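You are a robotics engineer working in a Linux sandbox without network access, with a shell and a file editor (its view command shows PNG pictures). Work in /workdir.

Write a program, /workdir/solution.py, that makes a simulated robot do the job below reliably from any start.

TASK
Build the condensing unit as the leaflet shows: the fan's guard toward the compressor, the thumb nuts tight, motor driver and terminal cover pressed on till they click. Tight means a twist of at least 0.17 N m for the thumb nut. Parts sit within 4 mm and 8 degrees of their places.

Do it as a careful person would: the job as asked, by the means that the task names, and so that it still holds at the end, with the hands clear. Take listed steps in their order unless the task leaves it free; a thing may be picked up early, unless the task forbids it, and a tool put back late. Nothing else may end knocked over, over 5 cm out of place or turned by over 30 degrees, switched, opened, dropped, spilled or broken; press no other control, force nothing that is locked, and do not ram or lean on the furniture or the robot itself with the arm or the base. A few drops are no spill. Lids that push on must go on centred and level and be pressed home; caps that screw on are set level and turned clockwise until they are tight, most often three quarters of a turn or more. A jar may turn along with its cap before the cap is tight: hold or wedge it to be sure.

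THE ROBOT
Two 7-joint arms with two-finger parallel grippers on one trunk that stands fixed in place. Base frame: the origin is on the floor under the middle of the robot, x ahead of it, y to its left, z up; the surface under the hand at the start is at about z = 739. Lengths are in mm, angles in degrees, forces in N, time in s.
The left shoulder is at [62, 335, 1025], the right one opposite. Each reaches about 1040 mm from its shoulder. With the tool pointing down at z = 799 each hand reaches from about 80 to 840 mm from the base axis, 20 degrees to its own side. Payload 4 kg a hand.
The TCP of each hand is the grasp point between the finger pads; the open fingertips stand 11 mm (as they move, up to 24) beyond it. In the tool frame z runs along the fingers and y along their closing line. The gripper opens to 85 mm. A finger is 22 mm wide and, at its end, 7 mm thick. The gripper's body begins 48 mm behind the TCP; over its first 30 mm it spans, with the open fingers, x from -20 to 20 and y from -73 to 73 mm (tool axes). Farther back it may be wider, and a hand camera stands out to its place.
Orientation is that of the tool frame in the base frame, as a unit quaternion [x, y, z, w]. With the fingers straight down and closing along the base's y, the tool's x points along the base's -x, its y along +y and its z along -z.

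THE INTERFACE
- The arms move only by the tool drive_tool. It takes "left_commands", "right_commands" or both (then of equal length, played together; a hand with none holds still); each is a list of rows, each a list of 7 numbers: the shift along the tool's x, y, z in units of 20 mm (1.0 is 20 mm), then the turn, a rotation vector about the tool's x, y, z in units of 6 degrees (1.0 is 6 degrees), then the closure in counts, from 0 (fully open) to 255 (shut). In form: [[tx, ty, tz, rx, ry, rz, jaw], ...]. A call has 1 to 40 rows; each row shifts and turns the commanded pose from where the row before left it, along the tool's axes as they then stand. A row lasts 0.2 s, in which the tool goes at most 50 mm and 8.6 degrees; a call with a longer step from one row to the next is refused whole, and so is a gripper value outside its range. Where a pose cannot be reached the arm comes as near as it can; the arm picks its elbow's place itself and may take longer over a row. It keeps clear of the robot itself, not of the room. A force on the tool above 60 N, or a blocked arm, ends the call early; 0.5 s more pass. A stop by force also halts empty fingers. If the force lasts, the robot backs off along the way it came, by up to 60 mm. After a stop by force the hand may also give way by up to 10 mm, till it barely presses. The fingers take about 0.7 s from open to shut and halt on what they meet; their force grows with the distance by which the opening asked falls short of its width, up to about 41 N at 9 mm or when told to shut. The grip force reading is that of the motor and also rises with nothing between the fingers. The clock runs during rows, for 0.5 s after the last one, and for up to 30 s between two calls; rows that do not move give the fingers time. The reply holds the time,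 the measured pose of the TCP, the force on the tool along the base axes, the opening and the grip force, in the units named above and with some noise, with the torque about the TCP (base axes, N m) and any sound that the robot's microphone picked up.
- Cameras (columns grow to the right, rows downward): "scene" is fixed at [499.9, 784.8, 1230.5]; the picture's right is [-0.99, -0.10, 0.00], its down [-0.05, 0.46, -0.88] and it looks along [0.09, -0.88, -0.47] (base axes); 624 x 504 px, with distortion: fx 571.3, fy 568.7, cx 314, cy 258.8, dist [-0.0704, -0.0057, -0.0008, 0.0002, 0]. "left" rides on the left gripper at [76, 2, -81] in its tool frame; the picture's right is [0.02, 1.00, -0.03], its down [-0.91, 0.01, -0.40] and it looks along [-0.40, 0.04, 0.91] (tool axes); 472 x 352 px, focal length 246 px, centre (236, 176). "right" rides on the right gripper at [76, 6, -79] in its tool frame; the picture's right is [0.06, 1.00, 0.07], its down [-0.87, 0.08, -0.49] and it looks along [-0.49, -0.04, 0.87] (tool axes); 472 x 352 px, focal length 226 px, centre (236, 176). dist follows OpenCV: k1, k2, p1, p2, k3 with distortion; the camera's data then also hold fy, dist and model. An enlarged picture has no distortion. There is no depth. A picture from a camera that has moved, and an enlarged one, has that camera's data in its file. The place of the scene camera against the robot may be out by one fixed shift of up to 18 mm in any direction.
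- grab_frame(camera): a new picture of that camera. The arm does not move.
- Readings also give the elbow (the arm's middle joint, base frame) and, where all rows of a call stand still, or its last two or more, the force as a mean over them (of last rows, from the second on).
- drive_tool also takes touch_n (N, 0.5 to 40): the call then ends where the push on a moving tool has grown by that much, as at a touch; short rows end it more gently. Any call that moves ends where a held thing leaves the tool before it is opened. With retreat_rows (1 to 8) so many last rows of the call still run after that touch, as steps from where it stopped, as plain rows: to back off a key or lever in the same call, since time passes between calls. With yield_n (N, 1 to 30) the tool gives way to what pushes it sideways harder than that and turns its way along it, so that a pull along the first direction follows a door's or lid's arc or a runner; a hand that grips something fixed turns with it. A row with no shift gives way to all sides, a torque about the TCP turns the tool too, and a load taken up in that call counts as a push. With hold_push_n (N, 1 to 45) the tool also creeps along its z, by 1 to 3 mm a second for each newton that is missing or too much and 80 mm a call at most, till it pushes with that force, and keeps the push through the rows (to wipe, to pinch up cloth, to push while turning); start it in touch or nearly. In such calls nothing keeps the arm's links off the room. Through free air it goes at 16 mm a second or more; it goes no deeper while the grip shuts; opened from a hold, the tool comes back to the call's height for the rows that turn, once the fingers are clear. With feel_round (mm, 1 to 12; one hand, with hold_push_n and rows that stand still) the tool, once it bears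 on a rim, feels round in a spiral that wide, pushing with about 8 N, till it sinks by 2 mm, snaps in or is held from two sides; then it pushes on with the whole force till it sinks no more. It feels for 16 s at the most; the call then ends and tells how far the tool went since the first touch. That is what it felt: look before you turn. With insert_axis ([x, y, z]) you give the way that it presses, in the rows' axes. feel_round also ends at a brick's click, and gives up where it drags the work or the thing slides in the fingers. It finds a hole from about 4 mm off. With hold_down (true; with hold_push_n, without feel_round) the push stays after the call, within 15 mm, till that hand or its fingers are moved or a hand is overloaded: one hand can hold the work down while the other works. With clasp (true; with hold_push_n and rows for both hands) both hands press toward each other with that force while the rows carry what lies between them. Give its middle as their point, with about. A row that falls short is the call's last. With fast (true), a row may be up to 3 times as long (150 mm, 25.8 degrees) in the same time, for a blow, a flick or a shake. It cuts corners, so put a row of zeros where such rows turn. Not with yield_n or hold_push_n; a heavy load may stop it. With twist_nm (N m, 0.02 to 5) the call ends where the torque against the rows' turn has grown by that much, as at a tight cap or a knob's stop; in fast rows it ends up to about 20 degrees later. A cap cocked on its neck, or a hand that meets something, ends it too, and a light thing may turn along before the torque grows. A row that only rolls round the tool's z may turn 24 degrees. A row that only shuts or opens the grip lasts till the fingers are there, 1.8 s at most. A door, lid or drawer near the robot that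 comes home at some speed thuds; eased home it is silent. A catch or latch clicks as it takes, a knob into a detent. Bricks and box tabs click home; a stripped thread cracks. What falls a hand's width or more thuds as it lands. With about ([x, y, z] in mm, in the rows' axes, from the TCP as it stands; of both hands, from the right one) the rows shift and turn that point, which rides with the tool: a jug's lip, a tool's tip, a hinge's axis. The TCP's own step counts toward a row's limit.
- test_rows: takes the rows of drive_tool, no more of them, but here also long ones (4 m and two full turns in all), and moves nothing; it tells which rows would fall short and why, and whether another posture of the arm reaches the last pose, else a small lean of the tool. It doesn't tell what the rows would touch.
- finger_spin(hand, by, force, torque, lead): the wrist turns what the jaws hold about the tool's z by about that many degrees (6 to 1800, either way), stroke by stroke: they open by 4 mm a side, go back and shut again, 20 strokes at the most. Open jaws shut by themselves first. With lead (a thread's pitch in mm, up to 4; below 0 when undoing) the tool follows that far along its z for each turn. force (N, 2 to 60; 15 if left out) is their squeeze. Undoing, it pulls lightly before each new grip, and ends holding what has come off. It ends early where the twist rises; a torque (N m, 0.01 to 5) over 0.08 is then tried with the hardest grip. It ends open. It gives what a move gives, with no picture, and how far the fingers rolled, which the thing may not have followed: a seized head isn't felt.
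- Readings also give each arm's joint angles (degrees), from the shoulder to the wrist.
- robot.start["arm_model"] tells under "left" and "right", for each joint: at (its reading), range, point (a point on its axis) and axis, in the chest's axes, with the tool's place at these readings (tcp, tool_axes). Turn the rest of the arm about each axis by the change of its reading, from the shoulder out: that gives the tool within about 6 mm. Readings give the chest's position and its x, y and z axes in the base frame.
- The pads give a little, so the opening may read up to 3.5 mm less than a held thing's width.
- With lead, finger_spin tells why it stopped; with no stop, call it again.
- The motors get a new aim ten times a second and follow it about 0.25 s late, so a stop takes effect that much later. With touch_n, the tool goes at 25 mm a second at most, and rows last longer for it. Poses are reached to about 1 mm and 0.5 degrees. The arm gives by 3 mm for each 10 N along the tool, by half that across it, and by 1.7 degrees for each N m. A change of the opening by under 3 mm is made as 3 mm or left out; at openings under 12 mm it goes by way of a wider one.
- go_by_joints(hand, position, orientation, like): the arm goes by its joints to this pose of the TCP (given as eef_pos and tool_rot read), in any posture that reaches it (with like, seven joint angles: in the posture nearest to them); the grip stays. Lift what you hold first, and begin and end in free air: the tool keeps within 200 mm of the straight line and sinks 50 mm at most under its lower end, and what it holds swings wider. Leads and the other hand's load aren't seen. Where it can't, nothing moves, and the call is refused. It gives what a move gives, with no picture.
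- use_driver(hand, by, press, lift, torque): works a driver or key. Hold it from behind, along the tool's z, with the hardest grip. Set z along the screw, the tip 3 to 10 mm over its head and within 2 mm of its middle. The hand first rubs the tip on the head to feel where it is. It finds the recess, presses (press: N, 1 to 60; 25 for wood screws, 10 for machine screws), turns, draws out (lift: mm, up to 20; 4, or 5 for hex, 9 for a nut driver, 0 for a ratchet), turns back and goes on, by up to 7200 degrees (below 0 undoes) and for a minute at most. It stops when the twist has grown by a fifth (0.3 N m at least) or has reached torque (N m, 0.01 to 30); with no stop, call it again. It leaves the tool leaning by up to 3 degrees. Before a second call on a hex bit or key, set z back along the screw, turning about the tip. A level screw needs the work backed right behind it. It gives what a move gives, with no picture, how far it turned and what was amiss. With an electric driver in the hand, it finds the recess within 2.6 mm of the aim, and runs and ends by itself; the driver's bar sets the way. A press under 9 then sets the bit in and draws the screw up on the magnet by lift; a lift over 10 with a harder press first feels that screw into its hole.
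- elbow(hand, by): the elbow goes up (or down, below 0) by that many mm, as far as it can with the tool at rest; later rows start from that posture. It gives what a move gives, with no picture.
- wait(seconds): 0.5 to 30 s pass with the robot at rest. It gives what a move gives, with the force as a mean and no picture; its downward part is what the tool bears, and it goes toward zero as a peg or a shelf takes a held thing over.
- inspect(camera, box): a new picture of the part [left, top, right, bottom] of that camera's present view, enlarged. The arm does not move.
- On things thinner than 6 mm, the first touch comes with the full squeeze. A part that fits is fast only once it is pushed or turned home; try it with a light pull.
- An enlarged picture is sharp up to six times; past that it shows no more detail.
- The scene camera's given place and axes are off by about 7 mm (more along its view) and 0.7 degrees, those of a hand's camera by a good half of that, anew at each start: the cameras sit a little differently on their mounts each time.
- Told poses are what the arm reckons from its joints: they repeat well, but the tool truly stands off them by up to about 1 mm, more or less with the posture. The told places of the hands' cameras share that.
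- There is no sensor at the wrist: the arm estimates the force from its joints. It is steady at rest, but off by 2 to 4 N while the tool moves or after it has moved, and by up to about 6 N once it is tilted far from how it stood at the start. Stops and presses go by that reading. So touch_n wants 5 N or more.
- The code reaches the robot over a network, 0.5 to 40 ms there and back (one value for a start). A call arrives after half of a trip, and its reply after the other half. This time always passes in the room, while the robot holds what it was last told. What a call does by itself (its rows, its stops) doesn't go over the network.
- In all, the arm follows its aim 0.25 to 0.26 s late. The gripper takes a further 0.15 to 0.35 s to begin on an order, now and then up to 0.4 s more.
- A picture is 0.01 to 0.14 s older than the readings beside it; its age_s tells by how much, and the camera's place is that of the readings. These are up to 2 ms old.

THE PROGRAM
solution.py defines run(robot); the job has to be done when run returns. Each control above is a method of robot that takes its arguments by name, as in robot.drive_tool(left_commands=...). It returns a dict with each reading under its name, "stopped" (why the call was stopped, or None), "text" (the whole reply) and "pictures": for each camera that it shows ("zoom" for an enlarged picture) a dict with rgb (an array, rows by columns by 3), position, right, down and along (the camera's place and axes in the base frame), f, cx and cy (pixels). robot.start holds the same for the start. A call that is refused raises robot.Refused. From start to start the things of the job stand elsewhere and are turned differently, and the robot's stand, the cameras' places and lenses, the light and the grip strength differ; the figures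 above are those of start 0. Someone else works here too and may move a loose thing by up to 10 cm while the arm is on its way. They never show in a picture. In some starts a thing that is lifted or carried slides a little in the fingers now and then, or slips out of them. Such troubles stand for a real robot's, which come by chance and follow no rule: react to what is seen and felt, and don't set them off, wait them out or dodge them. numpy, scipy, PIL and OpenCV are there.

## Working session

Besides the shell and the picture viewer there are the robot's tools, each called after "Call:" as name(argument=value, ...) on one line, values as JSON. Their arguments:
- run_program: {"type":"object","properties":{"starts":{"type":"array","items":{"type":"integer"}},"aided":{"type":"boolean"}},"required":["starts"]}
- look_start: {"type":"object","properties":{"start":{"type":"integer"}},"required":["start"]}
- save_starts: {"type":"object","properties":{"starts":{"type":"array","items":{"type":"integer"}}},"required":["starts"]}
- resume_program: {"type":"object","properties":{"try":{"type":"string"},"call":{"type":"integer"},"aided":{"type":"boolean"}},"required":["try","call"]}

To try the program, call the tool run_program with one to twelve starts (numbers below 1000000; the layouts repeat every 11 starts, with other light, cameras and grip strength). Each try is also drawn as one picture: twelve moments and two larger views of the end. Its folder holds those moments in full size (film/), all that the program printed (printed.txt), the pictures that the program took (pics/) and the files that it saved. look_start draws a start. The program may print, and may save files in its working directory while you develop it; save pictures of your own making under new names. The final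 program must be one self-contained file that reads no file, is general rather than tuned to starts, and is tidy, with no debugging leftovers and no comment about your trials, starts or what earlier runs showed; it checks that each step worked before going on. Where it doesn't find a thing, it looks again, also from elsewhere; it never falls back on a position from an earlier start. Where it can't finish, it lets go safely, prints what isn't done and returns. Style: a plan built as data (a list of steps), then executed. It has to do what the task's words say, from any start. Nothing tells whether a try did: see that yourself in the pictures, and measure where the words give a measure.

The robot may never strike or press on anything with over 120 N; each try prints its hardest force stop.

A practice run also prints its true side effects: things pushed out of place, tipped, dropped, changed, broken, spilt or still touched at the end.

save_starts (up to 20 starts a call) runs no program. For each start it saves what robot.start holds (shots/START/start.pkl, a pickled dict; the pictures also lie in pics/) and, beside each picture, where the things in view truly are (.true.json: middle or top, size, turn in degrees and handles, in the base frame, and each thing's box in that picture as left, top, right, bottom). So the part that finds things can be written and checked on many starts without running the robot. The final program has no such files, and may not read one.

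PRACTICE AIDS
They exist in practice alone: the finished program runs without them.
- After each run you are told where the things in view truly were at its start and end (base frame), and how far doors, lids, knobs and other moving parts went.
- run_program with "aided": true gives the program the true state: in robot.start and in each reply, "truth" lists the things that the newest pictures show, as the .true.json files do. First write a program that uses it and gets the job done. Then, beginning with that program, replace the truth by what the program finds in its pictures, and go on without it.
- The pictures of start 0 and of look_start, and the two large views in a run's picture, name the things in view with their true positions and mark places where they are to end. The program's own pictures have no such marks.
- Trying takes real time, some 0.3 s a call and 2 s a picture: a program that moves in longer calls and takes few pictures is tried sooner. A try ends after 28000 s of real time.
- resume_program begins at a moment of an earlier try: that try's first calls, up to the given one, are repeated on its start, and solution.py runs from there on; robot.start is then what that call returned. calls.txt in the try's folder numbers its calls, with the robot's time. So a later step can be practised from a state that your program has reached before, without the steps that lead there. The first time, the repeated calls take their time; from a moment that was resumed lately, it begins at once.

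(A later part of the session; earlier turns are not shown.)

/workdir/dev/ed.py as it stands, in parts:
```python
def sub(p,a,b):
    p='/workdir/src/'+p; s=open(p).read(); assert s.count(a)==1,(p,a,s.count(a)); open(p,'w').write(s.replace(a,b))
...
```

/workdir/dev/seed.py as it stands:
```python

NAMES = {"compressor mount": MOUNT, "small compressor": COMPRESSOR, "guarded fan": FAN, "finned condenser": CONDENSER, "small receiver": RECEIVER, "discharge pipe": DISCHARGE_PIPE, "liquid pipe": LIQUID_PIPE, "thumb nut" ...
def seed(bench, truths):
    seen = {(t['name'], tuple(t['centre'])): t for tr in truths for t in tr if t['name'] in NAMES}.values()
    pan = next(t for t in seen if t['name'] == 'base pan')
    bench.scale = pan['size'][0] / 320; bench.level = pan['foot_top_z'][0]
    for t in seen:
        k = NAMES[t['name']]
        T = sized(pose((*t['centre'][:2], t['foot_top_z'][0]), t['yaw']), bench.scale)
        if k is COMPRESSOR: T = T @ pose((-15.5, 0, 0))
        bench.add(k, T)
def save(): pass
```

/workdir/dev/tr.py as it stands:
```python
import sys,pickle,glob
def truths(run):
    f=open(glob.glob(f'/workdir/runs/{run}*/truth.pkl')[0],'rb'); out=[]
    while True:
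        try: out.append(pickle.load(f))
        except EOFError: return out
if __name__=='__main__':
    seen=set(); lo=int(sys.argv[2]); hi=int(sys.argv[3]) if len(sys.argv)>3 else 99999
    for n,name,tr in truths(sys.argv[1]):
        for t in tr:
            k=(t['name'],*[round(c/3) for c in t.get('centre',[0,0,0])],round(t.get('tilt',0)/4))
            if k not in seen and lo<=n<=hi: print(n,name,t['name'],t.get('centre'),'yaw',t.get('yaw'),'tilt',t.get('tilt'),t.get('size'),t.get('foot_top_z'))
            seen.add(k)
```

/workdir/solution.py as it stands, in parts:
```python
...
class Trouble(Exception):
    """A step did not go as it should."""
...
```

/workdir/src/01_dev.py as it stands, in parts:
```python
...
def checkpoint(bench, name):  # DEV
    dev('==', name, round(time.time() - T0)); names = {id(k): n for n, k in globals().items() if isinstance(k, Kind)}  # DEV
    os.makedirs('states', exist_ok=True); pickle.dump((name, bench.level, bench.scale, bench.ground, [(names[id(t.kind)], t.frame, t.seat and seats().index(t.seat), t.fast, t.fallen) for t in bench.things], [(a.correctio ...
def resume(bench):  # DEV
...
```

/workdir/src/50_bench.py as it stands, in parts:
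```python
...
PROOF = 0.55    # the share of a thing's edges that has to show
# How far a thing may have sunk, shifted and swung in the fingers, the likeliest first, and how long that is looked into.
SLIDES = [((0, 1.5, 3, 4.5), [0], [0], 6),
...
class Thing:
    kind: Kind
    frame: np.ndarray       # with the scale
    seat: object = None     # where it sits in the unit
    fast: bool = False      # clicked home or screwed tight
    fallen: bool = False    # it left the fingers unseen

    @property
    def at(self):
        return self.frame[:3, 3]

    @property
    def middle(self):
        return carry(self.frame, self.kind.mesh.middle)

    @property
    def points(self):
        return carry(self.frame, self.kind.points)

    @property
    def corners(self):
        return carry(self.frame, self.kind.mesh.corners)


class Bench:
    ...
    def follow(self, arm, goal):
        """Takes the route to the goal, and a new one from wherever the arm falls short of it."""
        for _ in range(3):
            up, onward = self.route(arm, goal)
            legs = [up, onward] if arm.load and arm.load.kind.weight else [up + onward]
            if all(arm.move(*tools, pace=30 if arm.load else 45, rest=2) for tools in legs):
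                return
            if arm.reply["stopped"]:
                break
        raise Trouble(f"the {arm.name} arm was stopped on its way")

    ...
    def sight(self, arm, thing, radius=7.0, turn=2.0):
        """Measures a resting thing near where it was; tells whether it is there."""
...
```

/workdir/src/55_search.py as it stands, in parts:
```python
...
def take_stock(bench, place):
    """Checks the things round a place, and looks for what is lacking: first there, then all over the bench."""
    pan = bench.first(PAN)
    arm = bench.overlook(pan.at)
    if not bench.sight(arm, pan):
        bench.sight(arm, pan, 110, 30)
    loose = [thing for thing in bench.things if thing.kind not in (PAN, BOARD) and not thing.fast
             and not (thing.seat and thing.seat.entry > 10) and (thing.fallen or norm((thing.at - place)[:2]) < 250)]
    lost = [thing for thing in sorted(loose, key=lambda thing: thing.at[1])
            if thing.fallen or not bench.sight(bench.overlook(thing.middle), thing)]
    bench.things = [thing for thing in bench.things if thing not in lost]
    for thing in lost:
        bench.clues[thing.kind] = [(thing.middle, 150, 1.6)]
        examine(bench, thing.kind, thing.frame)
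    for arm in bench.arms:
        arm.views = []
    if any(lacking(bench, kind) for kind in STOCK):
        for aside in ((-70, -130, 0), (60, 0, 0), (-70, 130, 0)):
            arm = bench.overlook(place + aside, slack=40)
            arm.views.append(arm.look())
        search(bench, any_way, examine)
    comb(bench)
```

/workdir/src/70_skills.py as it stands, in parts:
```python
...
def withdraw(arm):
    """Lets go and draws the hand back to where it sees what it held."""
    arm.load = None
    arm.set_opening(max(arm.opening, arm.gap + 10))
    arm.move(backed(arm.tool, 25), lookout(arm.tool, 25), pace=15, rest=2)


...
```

```bash
cd /workdir && cat src/70_skills.py
```

```text
# ---------------------------------------------------------------- taking and letting go

def withdraw(arm):
    """Lets go and draws the hand back to where it sees what it held."""
    arm.load = None
    arm.set_opening(max(arm.opening, arm.gap + 10))
    arm.move(backed(arm.tool, 25), lookout(arm.tool, 25), pace=15, rest=2)


def reach_for(bench, thing, grip):
    """Brings the open hand over a thing, and measures it from there."""
    grip.arm.opening = WIDE
    dev("grip", thing.kind.name, grip.note)  # DEV
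    bench.travel(grip.arm, lookout(thing.frame @ grip.take, 20))
    if not bench.sight(grip.arm, thing):
        raise Trouble(f"the {thing.kind.name} is not where it was")


def grasp(bench, thing, grip):
    """Goes down round a thing and shuts the fingers on it."""
    reach_for(bench, thing, grip)
    arm, tool, width = grip.arm, thing.frame @ grip.take, grip.handle.width * bench.scale
    arm.opening = grip.opening
    arm.move(backed(tool, 25), rest=2)
    for _ in range(2):
        if norm((arm.tool - tool)[:3, 3]) > 2:
            arm.move(tool, touch_n=8)
    if norm((arm.tool - tool)[:3, 3]) < 2.5:
        arm.set_opening(width - grip.handle.squeeze)
        dev("gripped", arm.gap - width, arm.reply[arm.name + "_finger_force"], untwist(inv(tool) @ arm.tool), arm.force)  # DEV
        if abs(arm.gap - width) < 4.5 and arm.grips:
            return
    withdraw(arm)
    raise Trouble(f"the fingers did not get hold of the {thing.kind.name}")


def check_load(bench, arm):
    if not (arm.grips and bench.sight_load(arm)):
        raise Trouble(f"the {arm.load.kind.name} has slipped")


def pick(bench, thing, grip):
    grasp(bench, thing, grip)
    arm, clear = grip.arm, thing.at[2] + 20
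    arm.take(thing)
    arm.move(raised(arm.tool, grip.handle.lift), pace=10, rest=2)
    for _ in range(5 if thing.kind.weight else 0):
        if thing.at[2] < clear and not arm.reply["stopped"]:    # too heavy this far out
            dev("heavy", thing.at[2] - clear + 20)  # DEV
            arm.move(pose(25 * unit((arm.shoulder - thing.at) * (1, 1, 0))) @ arm.tool, pace=10, rest=2)
    check_load(bench, arm)


def lower(arm, aim):
    """Goes down to the aim, or until the load is stopped; gives how far it stays above the aim."""
    for force, past in ((7, 2), (10, 3)):
        if arm.tool[2, 3] - aim[2, 3] > 1.5 and arm.grips:
            arm.move(raised(aim, -past), pace=4, touch_n=force)
            dev("  down", (arm.reply["stopped"] or "")[:60], arm.tool[:3, 3] - aim[:3, 3], arm.force)  # DEV
    return arm.tool[2, 3] - aim[2, 3]


def lay(arm, frame):
    """Lowers the load to a frame on the bench that it is over, and lets go."""
    aim = raised(frame @ inv(arm.hold), -1)
    arm.move(raised(aim, arm.tool[2, 3] - aim[2, 3]), pace=20)
    lower(arm, aim)
    thing = arm.load
    withdraw(arm)
    thing.frame = frame


# ---------------------------------------------------------------- parts that lie badly

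def anywhere(frame):
    return True


def any_grip(bench, thing, frame):
    """A function that gives the best grip by any handle from this frame to another."""
    return Grips(bench, thing, frame, range(len(thing.kind.handles))).best


def plan_move(bench, thing, grip_for, aims, count=6):
    """A grip that brings a part to a free spot, and its frame there; or None.

    Each aim is a way to rest, and a test that the frame has to pass.
    """
    for rest, suits in aims:
        stance = thing.kind.stance(bench.scale, *rest)
        for spot in bench.free_spots(thing, stance)[:count]:
            frames = [pose(spot, yaw) @ stance for yaw in np.arange(0, thing.kind.period_in(stance) or 1, 30)]
            moves = [(grip, frame) for grip, frame in zip(map(grip_for, frames), frames) if grip]
            for grip, frame in sorted(moves, key=lambda move: move[0].cost):
                if suits(frame):
                    return grip, frame @ grip.turn
    return None


def move_part(bench, thing, aims, count=6):
    """Moves a part to a free spot, for the first of the aims that can be met."""
    t0 = time.time()  # DEV
    move = plan_move(bench, thing, any_grip(bench, thing, thing.frame), aims, count)
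    dev("plan move", time.time() - t0, move and (move[1][:3, 3], round(tilt_of(move[1]))))  # DEV
    if not move:
        raise Trouble(f"the hands can't move the {thing.kind.name} as it lies")
    grip, frame = move
    pick(bench, thing, grip)
    if grip.has_slid:
        _, frame = plan_move(bench, thing, partial(keep_grip, bench, grip.arm), aims, count) or (None, None)
    if frame is None:
        raise Trouble(f"the {thing.kind.name} hangs badly in the fingers")
    bench.travel(grip.arm, raised(frame @ inv(grip.arm.hold), 25))
    check_load(bench, grip.arm)
    lay(grip.arm, frame)
    if not bench.sight(grip.arm, thing):
        raise Trouble(f"the {thing.kind.name} did not stay where it was set down")


def free_hands(bench):
    """Sets down what a hand still holds: on a free spot, or else right where it is."""
    for arm in bench.arms:
        thing = arm.load
        if thing:
            arm.rest()
            aims = [(rest, anywhere) for rest in (*thing.kind.rests, UPRIGHT)]
            move = arm.grips and plan_move(bench, thing, partial(keep_grip, bench, arm), aims)
            with suppress(Trouble):
                if move:
                    bench.travel(arm, raised(move[1] @ inv(arm.hold), 35))
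                    lay(arm, move[1])
            if arm.load and arm.grips:
                lay(arm, raised(thing.frame, bench.level - thing.kind.bottom(thing.frame)))
            arm.load, thing.fallen = None, True


def plan_hand_over(bench, thing, start, seat):
    """The grips with which one hand takes a part up and the other to its seat, and the frame between; or None."""
    plans = []
    for (giver, taker), yaw in itertools.product(itertools.permutations(bench.arms), (0, -25, 25)):
        meeting = sized(pose((560, 0, bench.level + MEETING), yaw, roll=45 * giver.side), bench.scale)
        taking = Grips(bench, thing, meeting, arms=[taker]).best(seat.frame(bench), seat.entry)
        if taking:
            tool = meeting @ taking.take
            hand = [carry(stage, hand_points(gap, 10))
                    for stage, gap in ((tool, 40), (lookout(tool, 20), 85), (lookout(tool, 70), 85))]
            giving = Grips(bench, thing, start, [1], [giver]).best(meeting, -10, hand)
            plans += [(giving, taking, meeting)] if giving else []
    return min(plans, key=lambda plan: plan[0].cost + plan[1].cost, default=None)


def hand_over(bench, thing, giving, taking, meeting):
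    giver, taker = giving.arm, taking.arm
    pick(bench, thing, giving)
    bench.travel(giver, meeting @ giving.turn @ inv(giver.hold))
    check_load(bench, giver)
    thing.frame = thing.frame @ inv(giving.turn)
    giver.take(thing)
    bench.travel(taker, backed(thing.frame @ taking.take, 200))
    grasp(bench, thing, taking)
    taker.take(thing)
    giver.load = None
    giver.set_opening(giver.gap + 12)
    giver.move(backed(giver.tool, 25), backed(giver.tool, 200), pace=20)
    check_load(bench, taker)


def fetch(bench, thing, seat):
    """Gets a part into a hand that can seat it, first moving it or standing it up if need be; gives the grip."""
    def direct(frame):
        upright = min(tilt_of(frame @ turn) for turn in kind.turns) < (20 if stands else 50)
        return upright and Grips(bench, thing, frame).best(seat.frame(bench), seat.entry)

    def onward(frame):
        if stands:
            return plan_move(bench, thing, any_grip(bench, thing, frame), [(UPRIGHT, direct)], 2)
        return plan_hand_over(bench, thing, frame, seat)

    kind, stands = thing.kind, UPRIGHT in thing.kind.rests
    aims = [(rest, direct if rest == UPRIGHT else onward) for rest in kind.rests if rest != UPSIDE_DOWN]
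    for _ in range(4):
        if grip := direct(thing.frame):
            pick(bench, thing, grip)
            return grip
        if plan := not stands and onward(thing.frame):
            hand_over(bench, thing, *plan)
            return plan[1]
        move_part(bench, thing, aims + [(rest, anywhere) for rest in kind.rests])
    raise Trouble(f"the {kind.name} does not come to hand")


# ---------------------------------------------------------------- seating

# How far beside the measured place a part is tried, if it does not go in.
FEELING = (0, 0), (0, 0), (1.3, 0), (-1.3, 0), (0, 1.3), (0, -1.3), (1.8, 1.8), (-1.8, -1.8), (1.8, -1.8), (-1.8, 1.8)


@dataclass(eq=False)
class Seat:
    """A part's place in the unit."""
    kind: Kind
    entry: float    # how far the part goes into it
    points: list    # for each of the part's pegs: the kind of part that bears it, and where

    def frame(self, bench):
        """The frame that brings the part's pegs to the points, as they were last seen."""
        points = np.array([carry(bench.first(host).frame, point) for host, point in self.points])
        pegs = np.array(self.kind.pegs, float)
        here, there = ((p - p.mean(0)) @ (1, 1j, 0) for p in (pegs, points))
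        yaw = np.degrees(np.angle(np.vdot(here, there)))
        return sized(pose(points.mean(0), yaw), bench.scale) @ pose(-pegs.mean(0))

    def holds(self, bench, thing):
        marks = [*self.kind.pegs, self.kind.mesh.high * UP]
        wanted = carry(self.frame(bench), marks)
        return any(np.abs(carry(thing.frame @ turn, marks) - wanted).max() < 3.5 for turn in self.kind.turns)

    def part(self, bench):
        return next((thing for thing in bench.things if thing.seat is self), None)


def ease(arm, *tools):
    """A short move with a load."""
    if not (arm.move(*tools, pace=20, rest=2) and arm.grips):
        raise Trouble(f"the {arm.load.kind.name} has slipped or met something")


def bring_over(bench, grip, seat):
    """Carries the load over its seat; gives the grip that the hand has on it there."""
    arm, end, entry = grip.arm, seat.frame(bench), seat.entry * bench.scale
    for _ in range(3):
        if grip.has_slid and not (grip := keep_grip(bench, arm, end, entry)):
            break
        bench.travel(arm, lookout(end @ grip.turn @ inv(arm.hold), entry + 8))
        check_load(bench, arm)
        dev("hold", untwist(arm.hold @ grip.take), grip.cost)  # DEV
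        if not grip.has_slid:
            return grip
    raise Trouble(f"the {arm.load.kind.name} hangs badly in the fingers")


def put(bench, grip, seat):
    """Carries the load over its seat, measures both once more, lowers it by touch and lets go."""
    arm, thing, entry = grip.arm, grip.arm.load, seat.entry * bench.scale

    def goal(rise=0.0):
        return raised(seat.frame(bench) @ grip.turn @ inv(arm.hold), rise)

    for aside in FEELING:
        grip = bring_over(bench, grip, seat)
        above = lookout(goal(), entry + 8)
        for kind, point in dict(seat.points).items():
            host = bench.first(kind)
            if kind is not PAN:
                ease(arm, arm.clear_view(above, carry(host.frame, point) + entry * UP))
            if not bench.sight(arm, host):
                raise Trouble(f"the {kind.name} is not where it was")
        if apart(arm.tool, above) > 18:
            ease(arm, above)
        if thing.kind.slender:
            ease(arm, goal(entry + 12))
            check_load(bench, arm)
        aim = pose((*aside, 0)) @ goal()
        ease(arm, raised(aim, entry + 8))
        if lower(arm, aim) < min(0.75 * entry, 3) and arm.grips:
            withdraw(arm)
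            thing.frame = seat.frame(bench)
            return
        arm.move(raised(aim, entry + 8), pace=4)
        ease(arm, above)
    raise Trouble(f"the {thing.kind.name} does not go into its seat")


def install(bench, seat):
    """Takes a loose part and sets it in the seat."""
    loose, place = [thing for thing in bench.all(seat.kind) if not thing.seat], seat.frame(bench)[:3, 3]
    if not loose:
        raise Trouble(f"no {seat.kind.name} was found")
    thing = min(loose, key=lambda thing: norm(thing.at - place))
    if not (seat.kind is NUT and seat.holds(bench, thing)):     # a nut that is on its stud may have caught the thread
        grip = fetch(bench, thing, seat)
        grip.arm.clicked = False
        put(bench, grip, seat)
        thing.fast = grip.arm.clicked and seat.kind in (DRIVER, COVER)
        if not (thing.fast or bench.sight(grip.arm, thing) and seat.holds(bench, thing)):
            raise Trouble(f"the {seat.kind.name} is not in its seat")
    thing.seat = seat


def press_home(bench, seat):
    """Presses on a seated part with the shut fingertips until it clicks."""
    thing = seat.part(bench)
    grip = Grips(bench, thing, thing.frame).best(thing.frame, 25)
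    if not grip:
        raise Trouble(f"the {seat.kind.name} is out of reach")
    reach_for(bench, thing, grip)
    arm = grip.arm
    arm.set_opening(0)
    tips = carry(arm.tool, pads_mesh(0).quads.reshape(-1, 3))
    tip = tips[tips[:, 2] < tips[:, 2].min() + 0.5].mean(0)
    touch = pose(carry(thing.frame, seat.kind.mesh.high * UP) - tip) @ arm.tool
    arm.move(raised(touch, 12), raised(touch, 4), pace=15)
    arm.clicked = False
    for preload, force in ((0, 25), (0, 40), (6, 40)):
        if preload:
            arm.move(raised(touch, -preload), pace=3)
        arm.move(raised(touch, -50), pace=3, touch_n=force)
        dev("  press", force, arm.clicked, (arm.reply["stopped"] or "")[:60], arm.tool[:3, 3] - touch[:3, 3], arm.force)  # DEV
        arm.move(raised(touch, 4), pace=5)
        if arm.clicked:
            break
    arm.move(raised(touch, 25), pace=15)
    thing.fast = arm.clicked
    if not thing.fast:
        raise Trouble(f"the {seat.kind.name} did not click")


# ---------------------------------------------------------------- the thumb nuts

PAN_SPREAD = 125    # how far from its middle the pan's friction acts
BOUT = 240          # how far a nut is turned between two looks at it


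def longest_run(holds, good):
    """The longest unbroken row of good holds."""
    numbers = np.flatnonzero(good)
    return holds[max(np.split(numbers, np.flatnonzero(np.diff(numbers) > 1) + 1), key=len)]


@lru_cache(maxsize=None)
def free_stroke(x, y, scale):
    """Tool frames on the nut at x, y of the pan, a degree apart, in which the hand keeps clear of the compressor."""
    body = carry(COMPRESSOR_SEAT, COMPRESSOR.points) - (x, y, 32)
    body, handle = body[body[:, 2] > 8] * scale, NUT.handles[0]
    bearings = heading((x, y) - COMPRESSOR_SEAT[:2, 3]) - np.arange(-40, 41)
    holds = np.array([raised(grip_on(handle, scale, bearing, 0), 2) for bearing in bearings])
    return longest_run(holds, [hand_clearance(hold, handle.width * scale + 8, body) > 3.5 for hold in holds])[:71]


def best_stroke(bench, pan, stud, spare=0.0):
    """The arm that can roll farthest round a stud, and its tool frames on a nut at the origin."""
    holds, place = pose(yaw=heading(pan[:, 0])) @ free_stroke(*stud, bench.scale), carry(pan, (*stud, 35))
    strokes = []
    for arm in sorted(bench.arms, key=lambda arm: norm(arm.shoulder - place)):
        tools = pose(place + spare * unit((place - arm.shoulder) * (1, 1, 0))) @ holds
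        strokes.append((arm, longest_run(holds, np.isfinite(arm.strain(tools)))))
    return max(strokes, key=lambda stroke: len(stroke[1]))


def can_turn_nuts(bench, pan, angle, spare):
    """Whether each stud's free stroke, or that angle of it, can be made with so much reach to spare."""
    return all(len(best_stroke(bench, pan, stud, spare)[1]) >= min(len(free_stroke(*stud, bench.scale)), angle)
               for stud in STUDS)


def swept(points, way, margin):
    """Whether the pan comes near the points in any of these frames."""
    return any((np.abs(carry(inv(frame), points[::4])[:, :2]) < PAN.mesh.high[:2] + margin).all(1).any()
               for frame in way)


def trail(frame, hitch, move):
    """The frames that the pan goes through when it is drawn by one of its points, round which it can swing."""
    way = [frame]
    for step in [np.divide(move, 6)] * 6:
        lever = carry(way[-1], hitch) - way[-1][:3, 3]
        swing = np.degrees(np.cross(lever, step)[2] / (lever @ lever + PAN_SPREAD ** 2))
        way.append(pose(step) @ turned(way[-1], swing, hitch))
    return way[1:]


def plan_slide(bench, pan):
    """The least slide that brings the studs within reach: by which mount and how far, and the parts in its way."""
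    moves = sorted(((x, y, 0) for x in range(-200, 101, 10) for y in range(-195, 196, 15)), key=norm)
    loose = [thing for thing in bench.things if thing is not pan and not thing.seat]
    least, best = np.inf, None
    for move, mount in itertools.product(moves, bench.all(MOUNT)):
        way = trail(pan.frame, carry(inv(pan.frame), mount.at), move)
        if norm(move) < least and can_turn_nuts(bench, way[-1], 40, 18):
            hit = [thing for thing in loose if swept(thing.points, way, 8)]
            cost = norm(move) + sum(np.inf if thing.kind in (BOARD, *BOARDED) else 100 + 20 * thing.kind.weight
                                    for thing in hit)
            if cost < least:
                least, best = cost, (mount, move, hit)
                note = move, np.round(carry(inv(pan.frame), mount.at)), heading(way[-1][:, 0]) - heading(pan.frame[:, 0]), [thing.kind.name for thing in hit]  # DEV
    if not best:
        raise Trouble("there is no room to draw the pan within reach")
    dev("draw near", note)  # DEV
    return best


def draw_near(bench):
    """Slides the pan over the bench by a mount, so that a hand can stand upright over each stud."""
    pan = bench.first(PAN)
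    mount, move, hit = plan_slide(bench, pan)
    hitch = carry(inv(pan.frame), mount.at)
    for thing in hit:
        def clear(frame, points=thing.kind.points):
            return not swept(carry(frame, points), trail(pan.frame, hitch, move), 30)
        move_part(bench, thing, [(UPRIGHT, clear)], 30)
    arm = bench.nearer_arm(mount.at + move)
    grip = Grips(bench, mount, mount.frame, arms=[arm]).best(mount.frame)
    if not grip:
        raise Trouble("the base pan is out of reach")
    grasp(bench, mount, grip)
    start = arm.tool
    arm.move(pose(move) @ start, pace=6)
    bench.shift(pan, trail(pan.frame, hitch, (arm.tool - start)[:3, 3] * (1, 1, 0))[-1])
    dev("  dragged", arm.reply["stopped"], arm.force)  # DEV
    withdraw(arm)
    if not bench.sight(bench.overlook(pan.at), pan, 30, 25):
        raise Trouble("the base pan did not follow the hand")


def sight_nut(bench, arm, nut, holds):
    """Measures a nut on its stud, with the open hand round it in each of the holds."""
    views = []
    for hold in holds:
        if not arm.move(pose(nut.at) @ hold, pace=10, rest=2):
            raise Trouble("the hand was stopped at the thumb nut")
        views.append(arm.look(nut.corners, 4))
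    frames = [raised(nut.frame, rise) for rise in (2, 0, -2)]
    share, frame = roam(NUT.mesh, frames, views, bench.solids(nut), (2, 2, 2, 0, 0, 0), 3)
    snap("turn", views, [(NUT.mesh, frame)], bench.solids(nut), nut.frame)  # DEV
    dev("  nut", frame[:3, 3] - nut.at, share, truly(bench, frame))  # DEV
    if share < PROOF:
        raise Trouble("the thumb nut is not seen on its stud")
    nut.frame = frame


def turn_nut(arm, width, angle):
    """A bout of clockwise strokes with the hardest grip; tells whether they all ran through."""
    third = np.r_[0, 0, 0, 0, 0, angle / 3]
    arm.opening = width - 12
    rows = [arm.row(), *[arm.row(third)] * 3]
    arm.opening = width + 8
    rows += [arm.row(), *[arm.row(-third)] * 3]
    return arm.drive((rows * int(np.ceil(BOUT / angle)))[:-3], twist_nm=1.2)


def tighten(bench, seat):
    """Turns a nut down stroke by stroke, until it is on its foot and the hardest grip only slips round it."""
    nut, pan = seat.part(bench), bench.first(PAN)
    foot = carry(pan.frame @ COMPRESSOR_SEAT, (0, 0, 4))[2]
    arm, holds = best_stroke(bench, pan.frame, seat.points[0][1][:2])
    if len(holds) < 10:
        raise Trouble("the thumb nut is out of reach")
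    width = NUT.handles[0].width * bench.scale
    arm.opening = width + 8
    bench.travel(arm, pose(nut.at + 30 * UP) @ holds[-1])
    if not bench.sight(arm, nut):
        raise Trouble("the thumb nut is not on its stud")
    heights = []
    while len(heights) < 30 and len(holds) > 9:
        sight_nut(bench, arm, nut, holds[[-1, 0]])
        heights.append(nut.at[2] - foot)
        dev("  tighten", arm.name, len(holds) - 1, heights[-1])  # DEV
        if len(heights) > 4 and heights[-5] - 1 < heights[-1] < 1.5:
            nut.fast = True
            arm.move(raised(arm.tool, 30), pace=15)
            return
        arm.move(pose(nut.at) @ holds[0])
        if not turn_nut(arm, width, len(holds) - 1):    # the hand met something, so it goes on with shorter strokes
            heights.pop()
            holds = holds[1:-len(holds) // 4]
            arm.rest()
    raise Trouble("the thumb nut does not come tight")
```

```bash
cd /workdir && cat src/80_plan.py; cat dev/build.sh; cat dev/ed.py; cat dev/drop.py dev/notight.py dev/upto.py
```

```text
# ---------------------------------------------------------------- the plan

def is_measured(bench):
    return bench.scale is not None


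def is_within_reach(bench):
    """Whether the hands can turn the nuts. This is settled before the compressor covers the mounts."""
    if not is_measured(bench):
        return False
    return is_seated(bench, COMPRESSOR_PLACE) or can_turn_nuts(bench, bench.first(PAN).frame, 30, 5)


def is_seated(bench, seat):
    return seat.part(bench) is not None


def is_fast(bench, seat):
    return is_seated(bench, seat) and seat.part(bench).fast


def on(host, *points):
    return [(host, point) for point in points]


MOUNT_SEATS = [Seat(MOUNT, 31, on(PAN, (*stud, 12))) for stud in STUDS]
COMPRESSOR_PLACE = Seat(COMPRESSOR, 15, on(PAN, *[(*stud, 28) for stud in STUDS]))
NUT_SEATS = [Seat(NUT, 4, on(PAN, (*stud, 39.5))) for stud in STUDS]
DRIVER_SEAT = Seat(DRIVER, 8, on(PAN, (77, -76, 12), (147, -76, 12)))
COVER_SEAT = Seat(COVER, 9, on(COMPRESSOR, (11, -6, 83)))
FAN_SEAT = Seat(FAN, 18, on(PAN, (-75, -26, 12), (-75, 66, 12)))
RECEIVER_SEAT = Seat(RECEIVER, 20, on(PAN, (-22, -68, 12)))
CONDENSER_SEAT = Seat(CONDENSER, 20, on(PAN, (-109, -40, 12), (-109, 80, 12)))
LIQUID_SEAT = Seat(LIQUID_PIPE, 10, on(CONDENSER, (0, -60, 120)) + on(RECEIVER, (0, 0, 120)))
DISCHARGE_SEAT = Seat(DISCHARGE_PIPE, 10, on(CONDENSER, (0, 60, 120)) + on(COMPRESSOR, (-16, 8, 104)))

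# Each step: its name, what does it, what tells that it is done, and the seat that these two are given.
PLAN = [
    ("find the base pan and the parts", prepare, is_measured),
    *[(f"set mount {k}", install, is_seated, seat) for k, seat in enumerate(MOUNT_SEATS, 1)],
    ("bring the studs within reach", draw_near, is_within_reach),
    ("set the compressor", install, is_seated, COMPRESSOR_PLACE),
    *[(f"set thumb nut {k}", install, is_seated, seat) for k, seat in enumerate(NUT_SEATS, 1)],
    *[(f"tighten thumb nut {k}", tighten, is_fast, seat) for k, seat in enumerate(NUT_SEATS, 1)],
    ("set the motor driver", install, is_seated, DRIVER_SEAT),
    ("press the motor driver home", press_home, is_fast, DRIVER_SEAT),
    ("set the terminal cover", install, is_seated, COVER_SEAT),
    ("press the terminal cover home", press_home, is_fast, COVER_SEAT),
    ("set the fan", install, is_seated, FAN_SEAT),
    ("set the receiver", install, is_seated, RECEIVER_SEAT),
    ("set the condenser", install, is_seated, CONDENSER_SEAT),
    ("set the liquid pipe", install, is_seated, LIQUID_SEAT),
    ("set the discharge pipe", install, is_seated, DISCHARGE_SEAT),
]
ATTEMPTS = 10


def open_steps(bench):
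    return [(name, action, arguments) for name, action, done, *arguments in PLAN if not done(bench, *arguments)]


def recover(bench):
    """After a trouble: frees the hands, and looks how things stand where it happened."""
    place = max(bench.arms, key=lambda arm: norm(arm.tool - arm.home)).tool[:3, 3]
    free_hands(bench)
    if is_measured(bench):
        take_stock(bench, place)


def run(robot):
    robot = Spy(robot)  # DEV
    bench, attempts = Bench(robot), Counter()
    resume(bench)  # DEV
    while (steps := open_steps(bench)) and attempts[steps[0][0]] < ATTEMPTS:
        name, action, arguments = steps[0]
        attempts[name] += 1
        checkpoint(bench, name)  # DEV
        try:
            for arm in bench.arms:
                if arm.wound:
                    dev("wound", arm.name, arm.reply[arm.name + "_joint angles"], arm.posture(arm.tool))  # DEV
                    bench.park(arm)
            action(bench, *arguments)
        except (Trouble, robot.Refused) as trouble:
            print(f"Trouble with '{name}': {trouble}.")
            dev("TROUBLE", trouble); checkpoint(bench, "trouble")  # DEV
            with suppress(Trouble, robot.Refused):
                recover(bench)
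    for arm in sorted(bench.arms, key=lambda arm: -norm(arm.tool - arm.home)):
        with suppress(Trouble, robot.Refused):
            bench.park(arm)
    print("Not done: " + "; ".join(name for name, *_ in steps) + "." if steps else "The condensing unit is built.")
#!/bin/bash
# build.sh [final] [extra file]
cd /workdir
if [ "$1" = final ]; then cat src/*.py | grep -v '# DEV$' > solution.py; else cat src/*.py $1 > solution.py; fi
python3 -m py_compile solution.py && wc -l solution.py
def sub(p,a,b):
    p='/workdir/src/'+p; s=open(p).read(); assert s.count(a)==1,(p,a,s.count(a)); open(p,'w').write(s.replace(a,b))
def between(p,a,b,new):
    p='/workdir/src/'+p; s=open(p).read(); i=s.index(a); j=s.index(b,i+1) if b else len(s); open(p,'w').write(s[:i]+new+s[j:])
_follow, _drive, _checkpoint = Bench.follow, Arm.drive, checkpoint
DROP = dict(step=None, done=set(), rng=None, cut=None, kinds=None, far=0.9)
def checkpoint(bench, name):
    if name != 'trouble': DROP['step'] = name
    _checkpoint(bench, name)
def follow(self, arm, goal):
    if DROP['rng'] is None: DROP['rng'] = np.random.default_rng(int(abs(arm.mount[0, 3]) * 1e4))
    if arm.load and DROP['step'] not in DROP['done'] and str(DROP['step']).startswith('set') and (DROP['kinds'] is None or arm.load.kind in DROP['kinds']):
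        DROP['done'].add(DROP['step']); DROP['cut'] = DROP['rng'].uniform(0, DROP['far'])
    _follow(self, arm, goal)
def drive(self, rows, **options):
    if DROP['cut'] is None: return _drive(self, rows, **options)
    k, DROP['cut'] = int(DROP['cut'] * len(rows)), None
    rows = [list(r) for r in rows[:k + 2]]
    for r in rows[k:]: r[6] = float(max(3 * (WIDE - self.gap - 12), 0))
    _drive(self, rows); self.rest(3)
    dev('INJECTED DROP', self.load.kind.name, self.load.middle)
    return False
Bench.follow, Arm.drive = follow, drive
DROP['kinds'] = list(STOCK)
_open, _recover, FAILS = open_steps, recover, Counter()
def recover(bench):
    FAILS[DROP['step']] += 1; _recover(bench)
def open_steps(bench):
    for name in [n for n in FAILS if FAILS[n] == 4]:
        print('GIVEN UP', name); FAILS[name] += 1
    return [s for s in _open(bench) if FAILS[s[0]] < 4]
_print = print
def print(*a, **k):
    if 'stopped on its way' not in str(a[0]) or k: _print(*a, **k)
PLAN = [s for s in PLAN if s[1] is not tighten]
PLAN = PLAN[:12]
```

```bash
cd /workdir && cat > /tmp/e1.py <<'EOF'
exec(open('dev/ed.py').read())
sub('50_bench.py', '''            if arm.reply["stopped"]:
                break
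''', '''            if arm.reply["stopped"] or arm.load and not arm.grips:
                break
''')
sub('50_bench.py', "    fallen: bool = False    # it left the fingers unseen", "    astray: bool = False    # its frame is not to be trusted")
sub('55_search.py', "(thing.fallen or norm", "(thing.astray or norm")
sub('55_search.py', "if thing.fallen or not", "if thing.astray or not")
sub('70_skills.py', "arm.load, thing.fallen = None, True", "arm.load, thing.astray = None, True")
sub('01_dev.py', "t.fallen", "t.astray")
sub('70_skills.py', '''    if not bench.sight(grip.arm, thing):
        raise Trouble(f"the {thing.kind.name} is not where it was")
''', '''    if not bench.sight(grip.arm, thing):
        thing.astray = not thing.seat
        raise Trouble(f"the {thing.kind.name} is not where it was")
''')
sub('70_skills.py', '''    withdraw(arm)
    raise Trouble(f"the fingers did not get hold''', '''    withdraw(arm)
    thing.astray = not thing.seat
    raise Trouble(f"the fingers did not get hold''')
sub('50_bench.py', "# How far a thing may have sunk, shifted and swung in the fingers, the likeliest first, and how long that is looked into.", "# How far a thing may have sunk, shifted and swung in the fingers, the likeliest first, and how long that is tried.")
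EOF
python3 /tmp/e1.py; grep -n fallen src/* dev/*.py | grep -v final_v; dev/build.sh final; awk 'length>120' solution.py; for f in runs/0[23]*/printed.txt runs/040*/printed.txt; do grep -H Trouble $f; done | grep -v '^runs/0(38|39)' | sed 's/runs.//; s/.printed.txt:Trouble with//' | awk '{print substr($1,1,3)}' | uniq -c; ls runs | awk -F_ '{print $1}' | uniq -c | tail -22
```

```text
2134 solution.py
     28 022
     24 023
     10 024
     15 032
     18 033
     17 038
      9 039
      5 040
      1 017
     11 018
     11 019
      1 020
     11 021
      2 022
      6 023
      2 024
      1 025
      1 026
      1 027
      1 028
      1 029
      1 030
      1 031
      4 032
      8 033
      1 034
     11 038
     11 039
      2 040
     11 041
```

```bash
cd /workdir && df -h . | tail -1; du -sh runs; for f in runs/03[89]*/printed.txt runs/040*/printed.txt; do grep -H Trouble $f; done | sed 's/runs.//; s/.printed.txt:Trouble with//'; cat dev/ev.sh dev/lib.py dev/ex_test.py
```

```text
/dev/vda        252G   14G   68G  17% /
12G	runs
038_start220 'set thumb nut 1': the thumb nut has slipped or met something.
038_start220 'set thumb nut 3': the thumb nut does not go into its seat.
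038_start220 'set the receiver': the left arm was stopped on its way.
038_start223 'set the compressor': the compressor has slipped.
038_start223 'set the motor driver': the motor driver is not where it was.
038_start223 'press the motor driver home': the motor driver is not where it was.
038_start223 'set the motor driver': no motor driver was found.
038_start223 'set the motor driver': no motor driver was found.
038_start223 'set the motor driver': no motor driver was found.
038_start223 'set the motor driver': no motor driver was found.
038_start223 'set the motor driver': no motor driver was found.
038_start223 'set the motor driver': no motor driver was found.
038_start223 'set the motor driver': no motor driver was found.
038_start223 'set the motor driver': no motor driver was found.
038_start224 'set thumb nut 3': the right arm was stopped on its way.
038_start226 'set mount 1': the mount has slipped or met something.
038_start230 'set the fan': the fan has slipped or met something.
039_start301 'bring the studs within reach': the base pan is out of reach.
039_start305 'set the compressor': the compressor has slipped.
039_start306 'set the terminal cover': the compressor is not where it was.
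039_start308 'set thumb nut 2': the right arm was stopped on its way.
039_start308 'set thumb nut 2': the fingers did not get hold of the thumb nut.
039_start308 'set thumb nut 2': the fingers did not get hold of the thumb nut.
039_start308 'set thumb nut 2': the right arm was stopped on its way.
039_start308 'set thumb nut 3': the right arm was stopped on its way.
039_start308 'set the discharge pipe': the left arm was stopped on its way.
040_start301 'bring the studs within reach': the base pan is out of reach.
040_start301 'bring the studs within reach': the base pan is out of reach.
040_start301 'bring the studs within reach': the base pan is out of reach.
040_start301 'set the motor driver': the right arm was stopped on its way.
040_start301 'set the condenser': the condenser has slipped.
#!/bin/bash
# ev.sh RUN "step" [pattern]: events of a step
awk -v s="== $2" '/== / && !/== trouble/ {on=index($0,s)>0} on' runs/$1/dev.txt | grep -E "${3:-INJECT|examine|TROUBLE|grip|plan move|in hand|down}" | grep -v "was stopped" | sed -E 's/ +/ /g; s/\[ /[/g; s/([0-9]\.[0-9])[0-9]( |\])/\1\2/g' | cut -c1-${W:-170}
import pickle, json, inspect, sys, glob, os, time
for f in sorted(glob.glob('/workdir/src/*.py')): exec(compile(open(f).read(),f,'exec'))
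np.set_printoptions(precision=2,suppress=True,linewidth=200)
def sheet(ims,cols=3):
    ims=list(ims)
    while len(ims)%cols: ims.append(ims[0]*0)
    return np.vstack([np.hstack(ims[i:i+cols]) for i in range(0,len(ims),cols)])
def overlay(v,items,others=(),text='',gain=1):
    im=np.clip(255*(v.rgb[:,:,::-1]/255)**(1/gain),0,255).astype(np.uint8).copy()
    for mesh,T in items:
        loc,n,rim=v.trace(mesh,T,others,3)
        for p,r in zip(v.project(carry(T,loc)),rim):
            im[int(round(p[1])),int(round(p[0]))]=(255,0,255) if r>.5 else (0,200,0)
    cv2.putText(im,text,(5,15),0,0.5,(0,0,255),1)
    return im
def shift2d(v,mesh,T,others,mm):
    loc,n,rim=v.trace(mesh,T,others)
    P=carry(T,loc); px=v.project(P); k=v.f/v.depth(P).mean()
    b=np.round(np.arctan2(n[:,1],n[:,0])/(np.pi/8)).astype(int)%8
    c=np.zeros(2)
    for R,st in [(mm*k,3),(4,1)]:
        M=v.edge_map(st+1)
        g=np.arange(-R,R+.1,st); G=np.stack(np.meshgrid(g,g),-1).reshape(-1,2)+c
        q=np.clip(np.round(px[None]+G[:,None]).astype(int),0,v.size-1)
        sc=(M[b[None],q[...,1],q[...,0]]*np.where(rim,1,.5)).mean(1); c=G[sc.argmax()]
    return c
def T_of(p,q):
    T=pose(p); T[:3,:3]=Rotation.from_quat(q).as_matrix(); return T
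def rectify(v,T,ua,va,ur,vr,k,st=10,off=(0,0,0),gain=1.):
    U,W=np.meshgrid(np.arange(ur[0],ur[1],1/k),np.arange(vr[0],vr[1],np.sign(vr[1]-vr[0])/k))
    P=np.zeros(U.shape+(3,))+off; P[...,ua]=U; P[...,va]=W
    im=cv2.remap(v.rgb,v.project(carry(T,P)).astype(np.float32),None,cv2.INTER_CUBIC)
    im=(255*(np.clip(im[:,:,::-1],0,255)/255)**(1/gain)).astype(np.uint8).copy()
    for a in range(-400,400,st):
        for b in range(-400,400,st):
            x,y=int(round((a-ur[0])*k)),int(round((b-vr[0])*k*np.sign(vr[1]-vr[0])))
            cv2.circle(im,(x,y),1,(0,255,255) if a and b else (0,0,255),-1)
        if a%(2*st)==0:
            cv2.putText(im,str(a),(int((a-ur[0])*k)-8,10),0,.35,(255,0,0)); cv2.putText(im,str(a),(0,int((a-vr[0])*k*np.sign(vr[1]-vr[0]))+3),0,.35,(255,0,0))
    return im
def unpack(d,gap=85,pads=True,C=np.eye(4)):
    v=View.__new__(View); v.frame=d['frame']@C; v.f=d['f']; v.centre=d['centre']; v.rgb=cv2.imdecode(d['png'],1).astype(np.float32); v.size=np.array(v.rgb.shape[1::-1]); v.maps={}
    v.covers=[(fingers_mesh(gap,pads),d['tool'])]; return v
exec(open('/workdir/dev/seed.py').read().split('def save')[0])
class FakeRobot:
    def __init__(s,n): s.start=pickle.load(open(f'/workdir/shots/{n%11}/start.pkl','rb'))
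    def grab_frame(s,camera): return s.start
def load_survey(n,run='018'):
    D=pickle.load(open(f'/workdir/runs/{run}_start{n}/survey.pkl','rb'))
    b=Bench(FakeRobot(n)); seed(b,D['truth'])
    cf=f'/workdir/dev/cal_{run}_{n}.pkl'
    if not os.path.exists(cf):
        for a in b.arms:
            a.mount,a.gap=D['mount'][a.name]; a.calibrate([unpack(d,pads=False) for d in D['pads'][a.name]])
        pickle.dump({a.name:a.correction for a in b.arms},open(cf,'wb'))
    C=pickle.load(open(cf,'rb'))
    return b,[unpack(d,C=C[a]) for a,d in D['wide']],[(k,T,unpack(d,C=C[a])) for a,k,T,d in D['zoom']]
def load_snap(f):
    D=pickle.load(open(f,'rb')); G=globals()
    return G[D['items'][0][0]],D['items'][0][1],D['seed'],[unpack(d,d['gap']) for d in D['views']],[(G[n].mesh,T) for n,T in D['others'] if n in G],D['views'][0]['tool'],D['views'][0]['gap']
def snaps_of(pat):
    for p in sorted(glob.glob(pat)): yield p.split('/')[-3]+' '+os.path.basename(p)[:-4], load_snap(os.path.dirname(p)+'/'+os.path.basename(p)[:3]+'.pkl')
def load_state(run,call):
    global STATE
    STATE=pickle.load(open(f'/workdir/runs/{run}/states/{call}.pkl','rb')); STATE=('x',*STATE[1:])
    if len(STATE)==5: STATE=(*STATE[:3],[],STATE[3],[(*a,None,np.eye(4))[:4] for a in STATE[4]])
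    b=Bench(FakeRobot(int(run.split('start')[1]))); resume(b); return b
exec(open('/workdir/dev/lib.py').read())
sys.path.insert(0,'/workdir/dev')
from tr import truths
from multiprocessing import Pool
cv2.setNumThreads(1)
def dev(*a): pass
def one(p):
    run=p.split('/')[-3]; n,call=map(int,os.path.basename(p).split('_')[:2])
    D=pickle.load(open(os.path.dirname(p)+f'/{n:03d}.pkl','rb'))
    kind,T,seed_,views,others,tool,gap=load_snap(os.path.dirname(p)+f'/{n:03d}.pkl')
    S=pickle.load(open(sorted(glob.glob(f'/workdir/runs/{run}/states/*.pkl'),key=os.path.getsize)[-1],'rb'))
    b=Bench.__new__(Bench); b.level,b.scale=S[1],S[2]; b.things=[Thing(globals()[k],F) for k,F in D['others']]
    tr=[t for c,_,ts in truths(run) if call-6<=c<=call+12 for t in ts][::1]
    place=carry(seed_,kind.mesh.middle)
    frames=[raised(seed_,-drop) for drop in np.arange(0,min(kind.bottom(seed_)-b.level+6,90),9)]
    t0=time.time()
    share,F,k=choose(b,kind,place,frames,views)
    mine=[t for t in tr if any(t['name'].endswith(r.name) for r in rivals(kind)) and all(norm(t['centre']-x.middle)>9 for x in b.things) and norm((t['centre']-place)[:2])<60]
    t=min(mine,key=lambda t:norm(t['centre']-carry(F,k.mesh.middle)),default=None)
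    if share>0.62:
        tl=min(abs(tilt_of(F@u)-t['tilt']) for u in k.turns) if t else 0
        res='ok' if t and t['name'].endswith(k.name) and norm(t['centre']-carry(F,k.mesh.middle))<(5 if k in SMALL else 14) and tl<12 else 'WRONG'
    else: res='miss' if t and norm((t['centre']-place)[:2])<28 else 'none'
    return res,f"{res} {run} {n} {k.name} {share:.2f} tilt {tilt_of(F):.0f} bot {k.bottom(F)-b.level:.0f} | {t and (t['name'],np.round(t['centre']-carry(F,k.mesh.middle)),t['tilt'],round(norm((t['centre']-place)[:2])))} {time.time()-t0:.0f}s"
if 'choose' not in globals():
    def choose(bench,kind,place,frames,views):
        return max(((*work_out(bench, rival, place, frames, views), rival) for rival in rivals(kind) if lacking(bench, rival)), key=itemgetter(0))
if __name__=='__main__':
    ps=sorted(p for pat in sys.argv[1:] for p in glob.glob(f'/workdir/runs/{pat}'))
    R=Pool(2).map(one,ps,1)
    print(Counter(r[0] for r in R)); print('\n'.join(r[1] for r in R if r[0] in ('WRONG','miss')))
    open('/workdir/dev/ex_last.txt','w').write('\n'.join(r[1] for r in R))
```

```bash
cd /workdir && cp solution.py dev/final_v4.py && ls runs/041*/snaps/*examine*.png | wc -l && (nohup python3 dev/ex_test.py '041_start23[1-4]/snaps/*examine*.png' > /tmp/ex041a.txt 2>&1 &)
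```

```text
925
```

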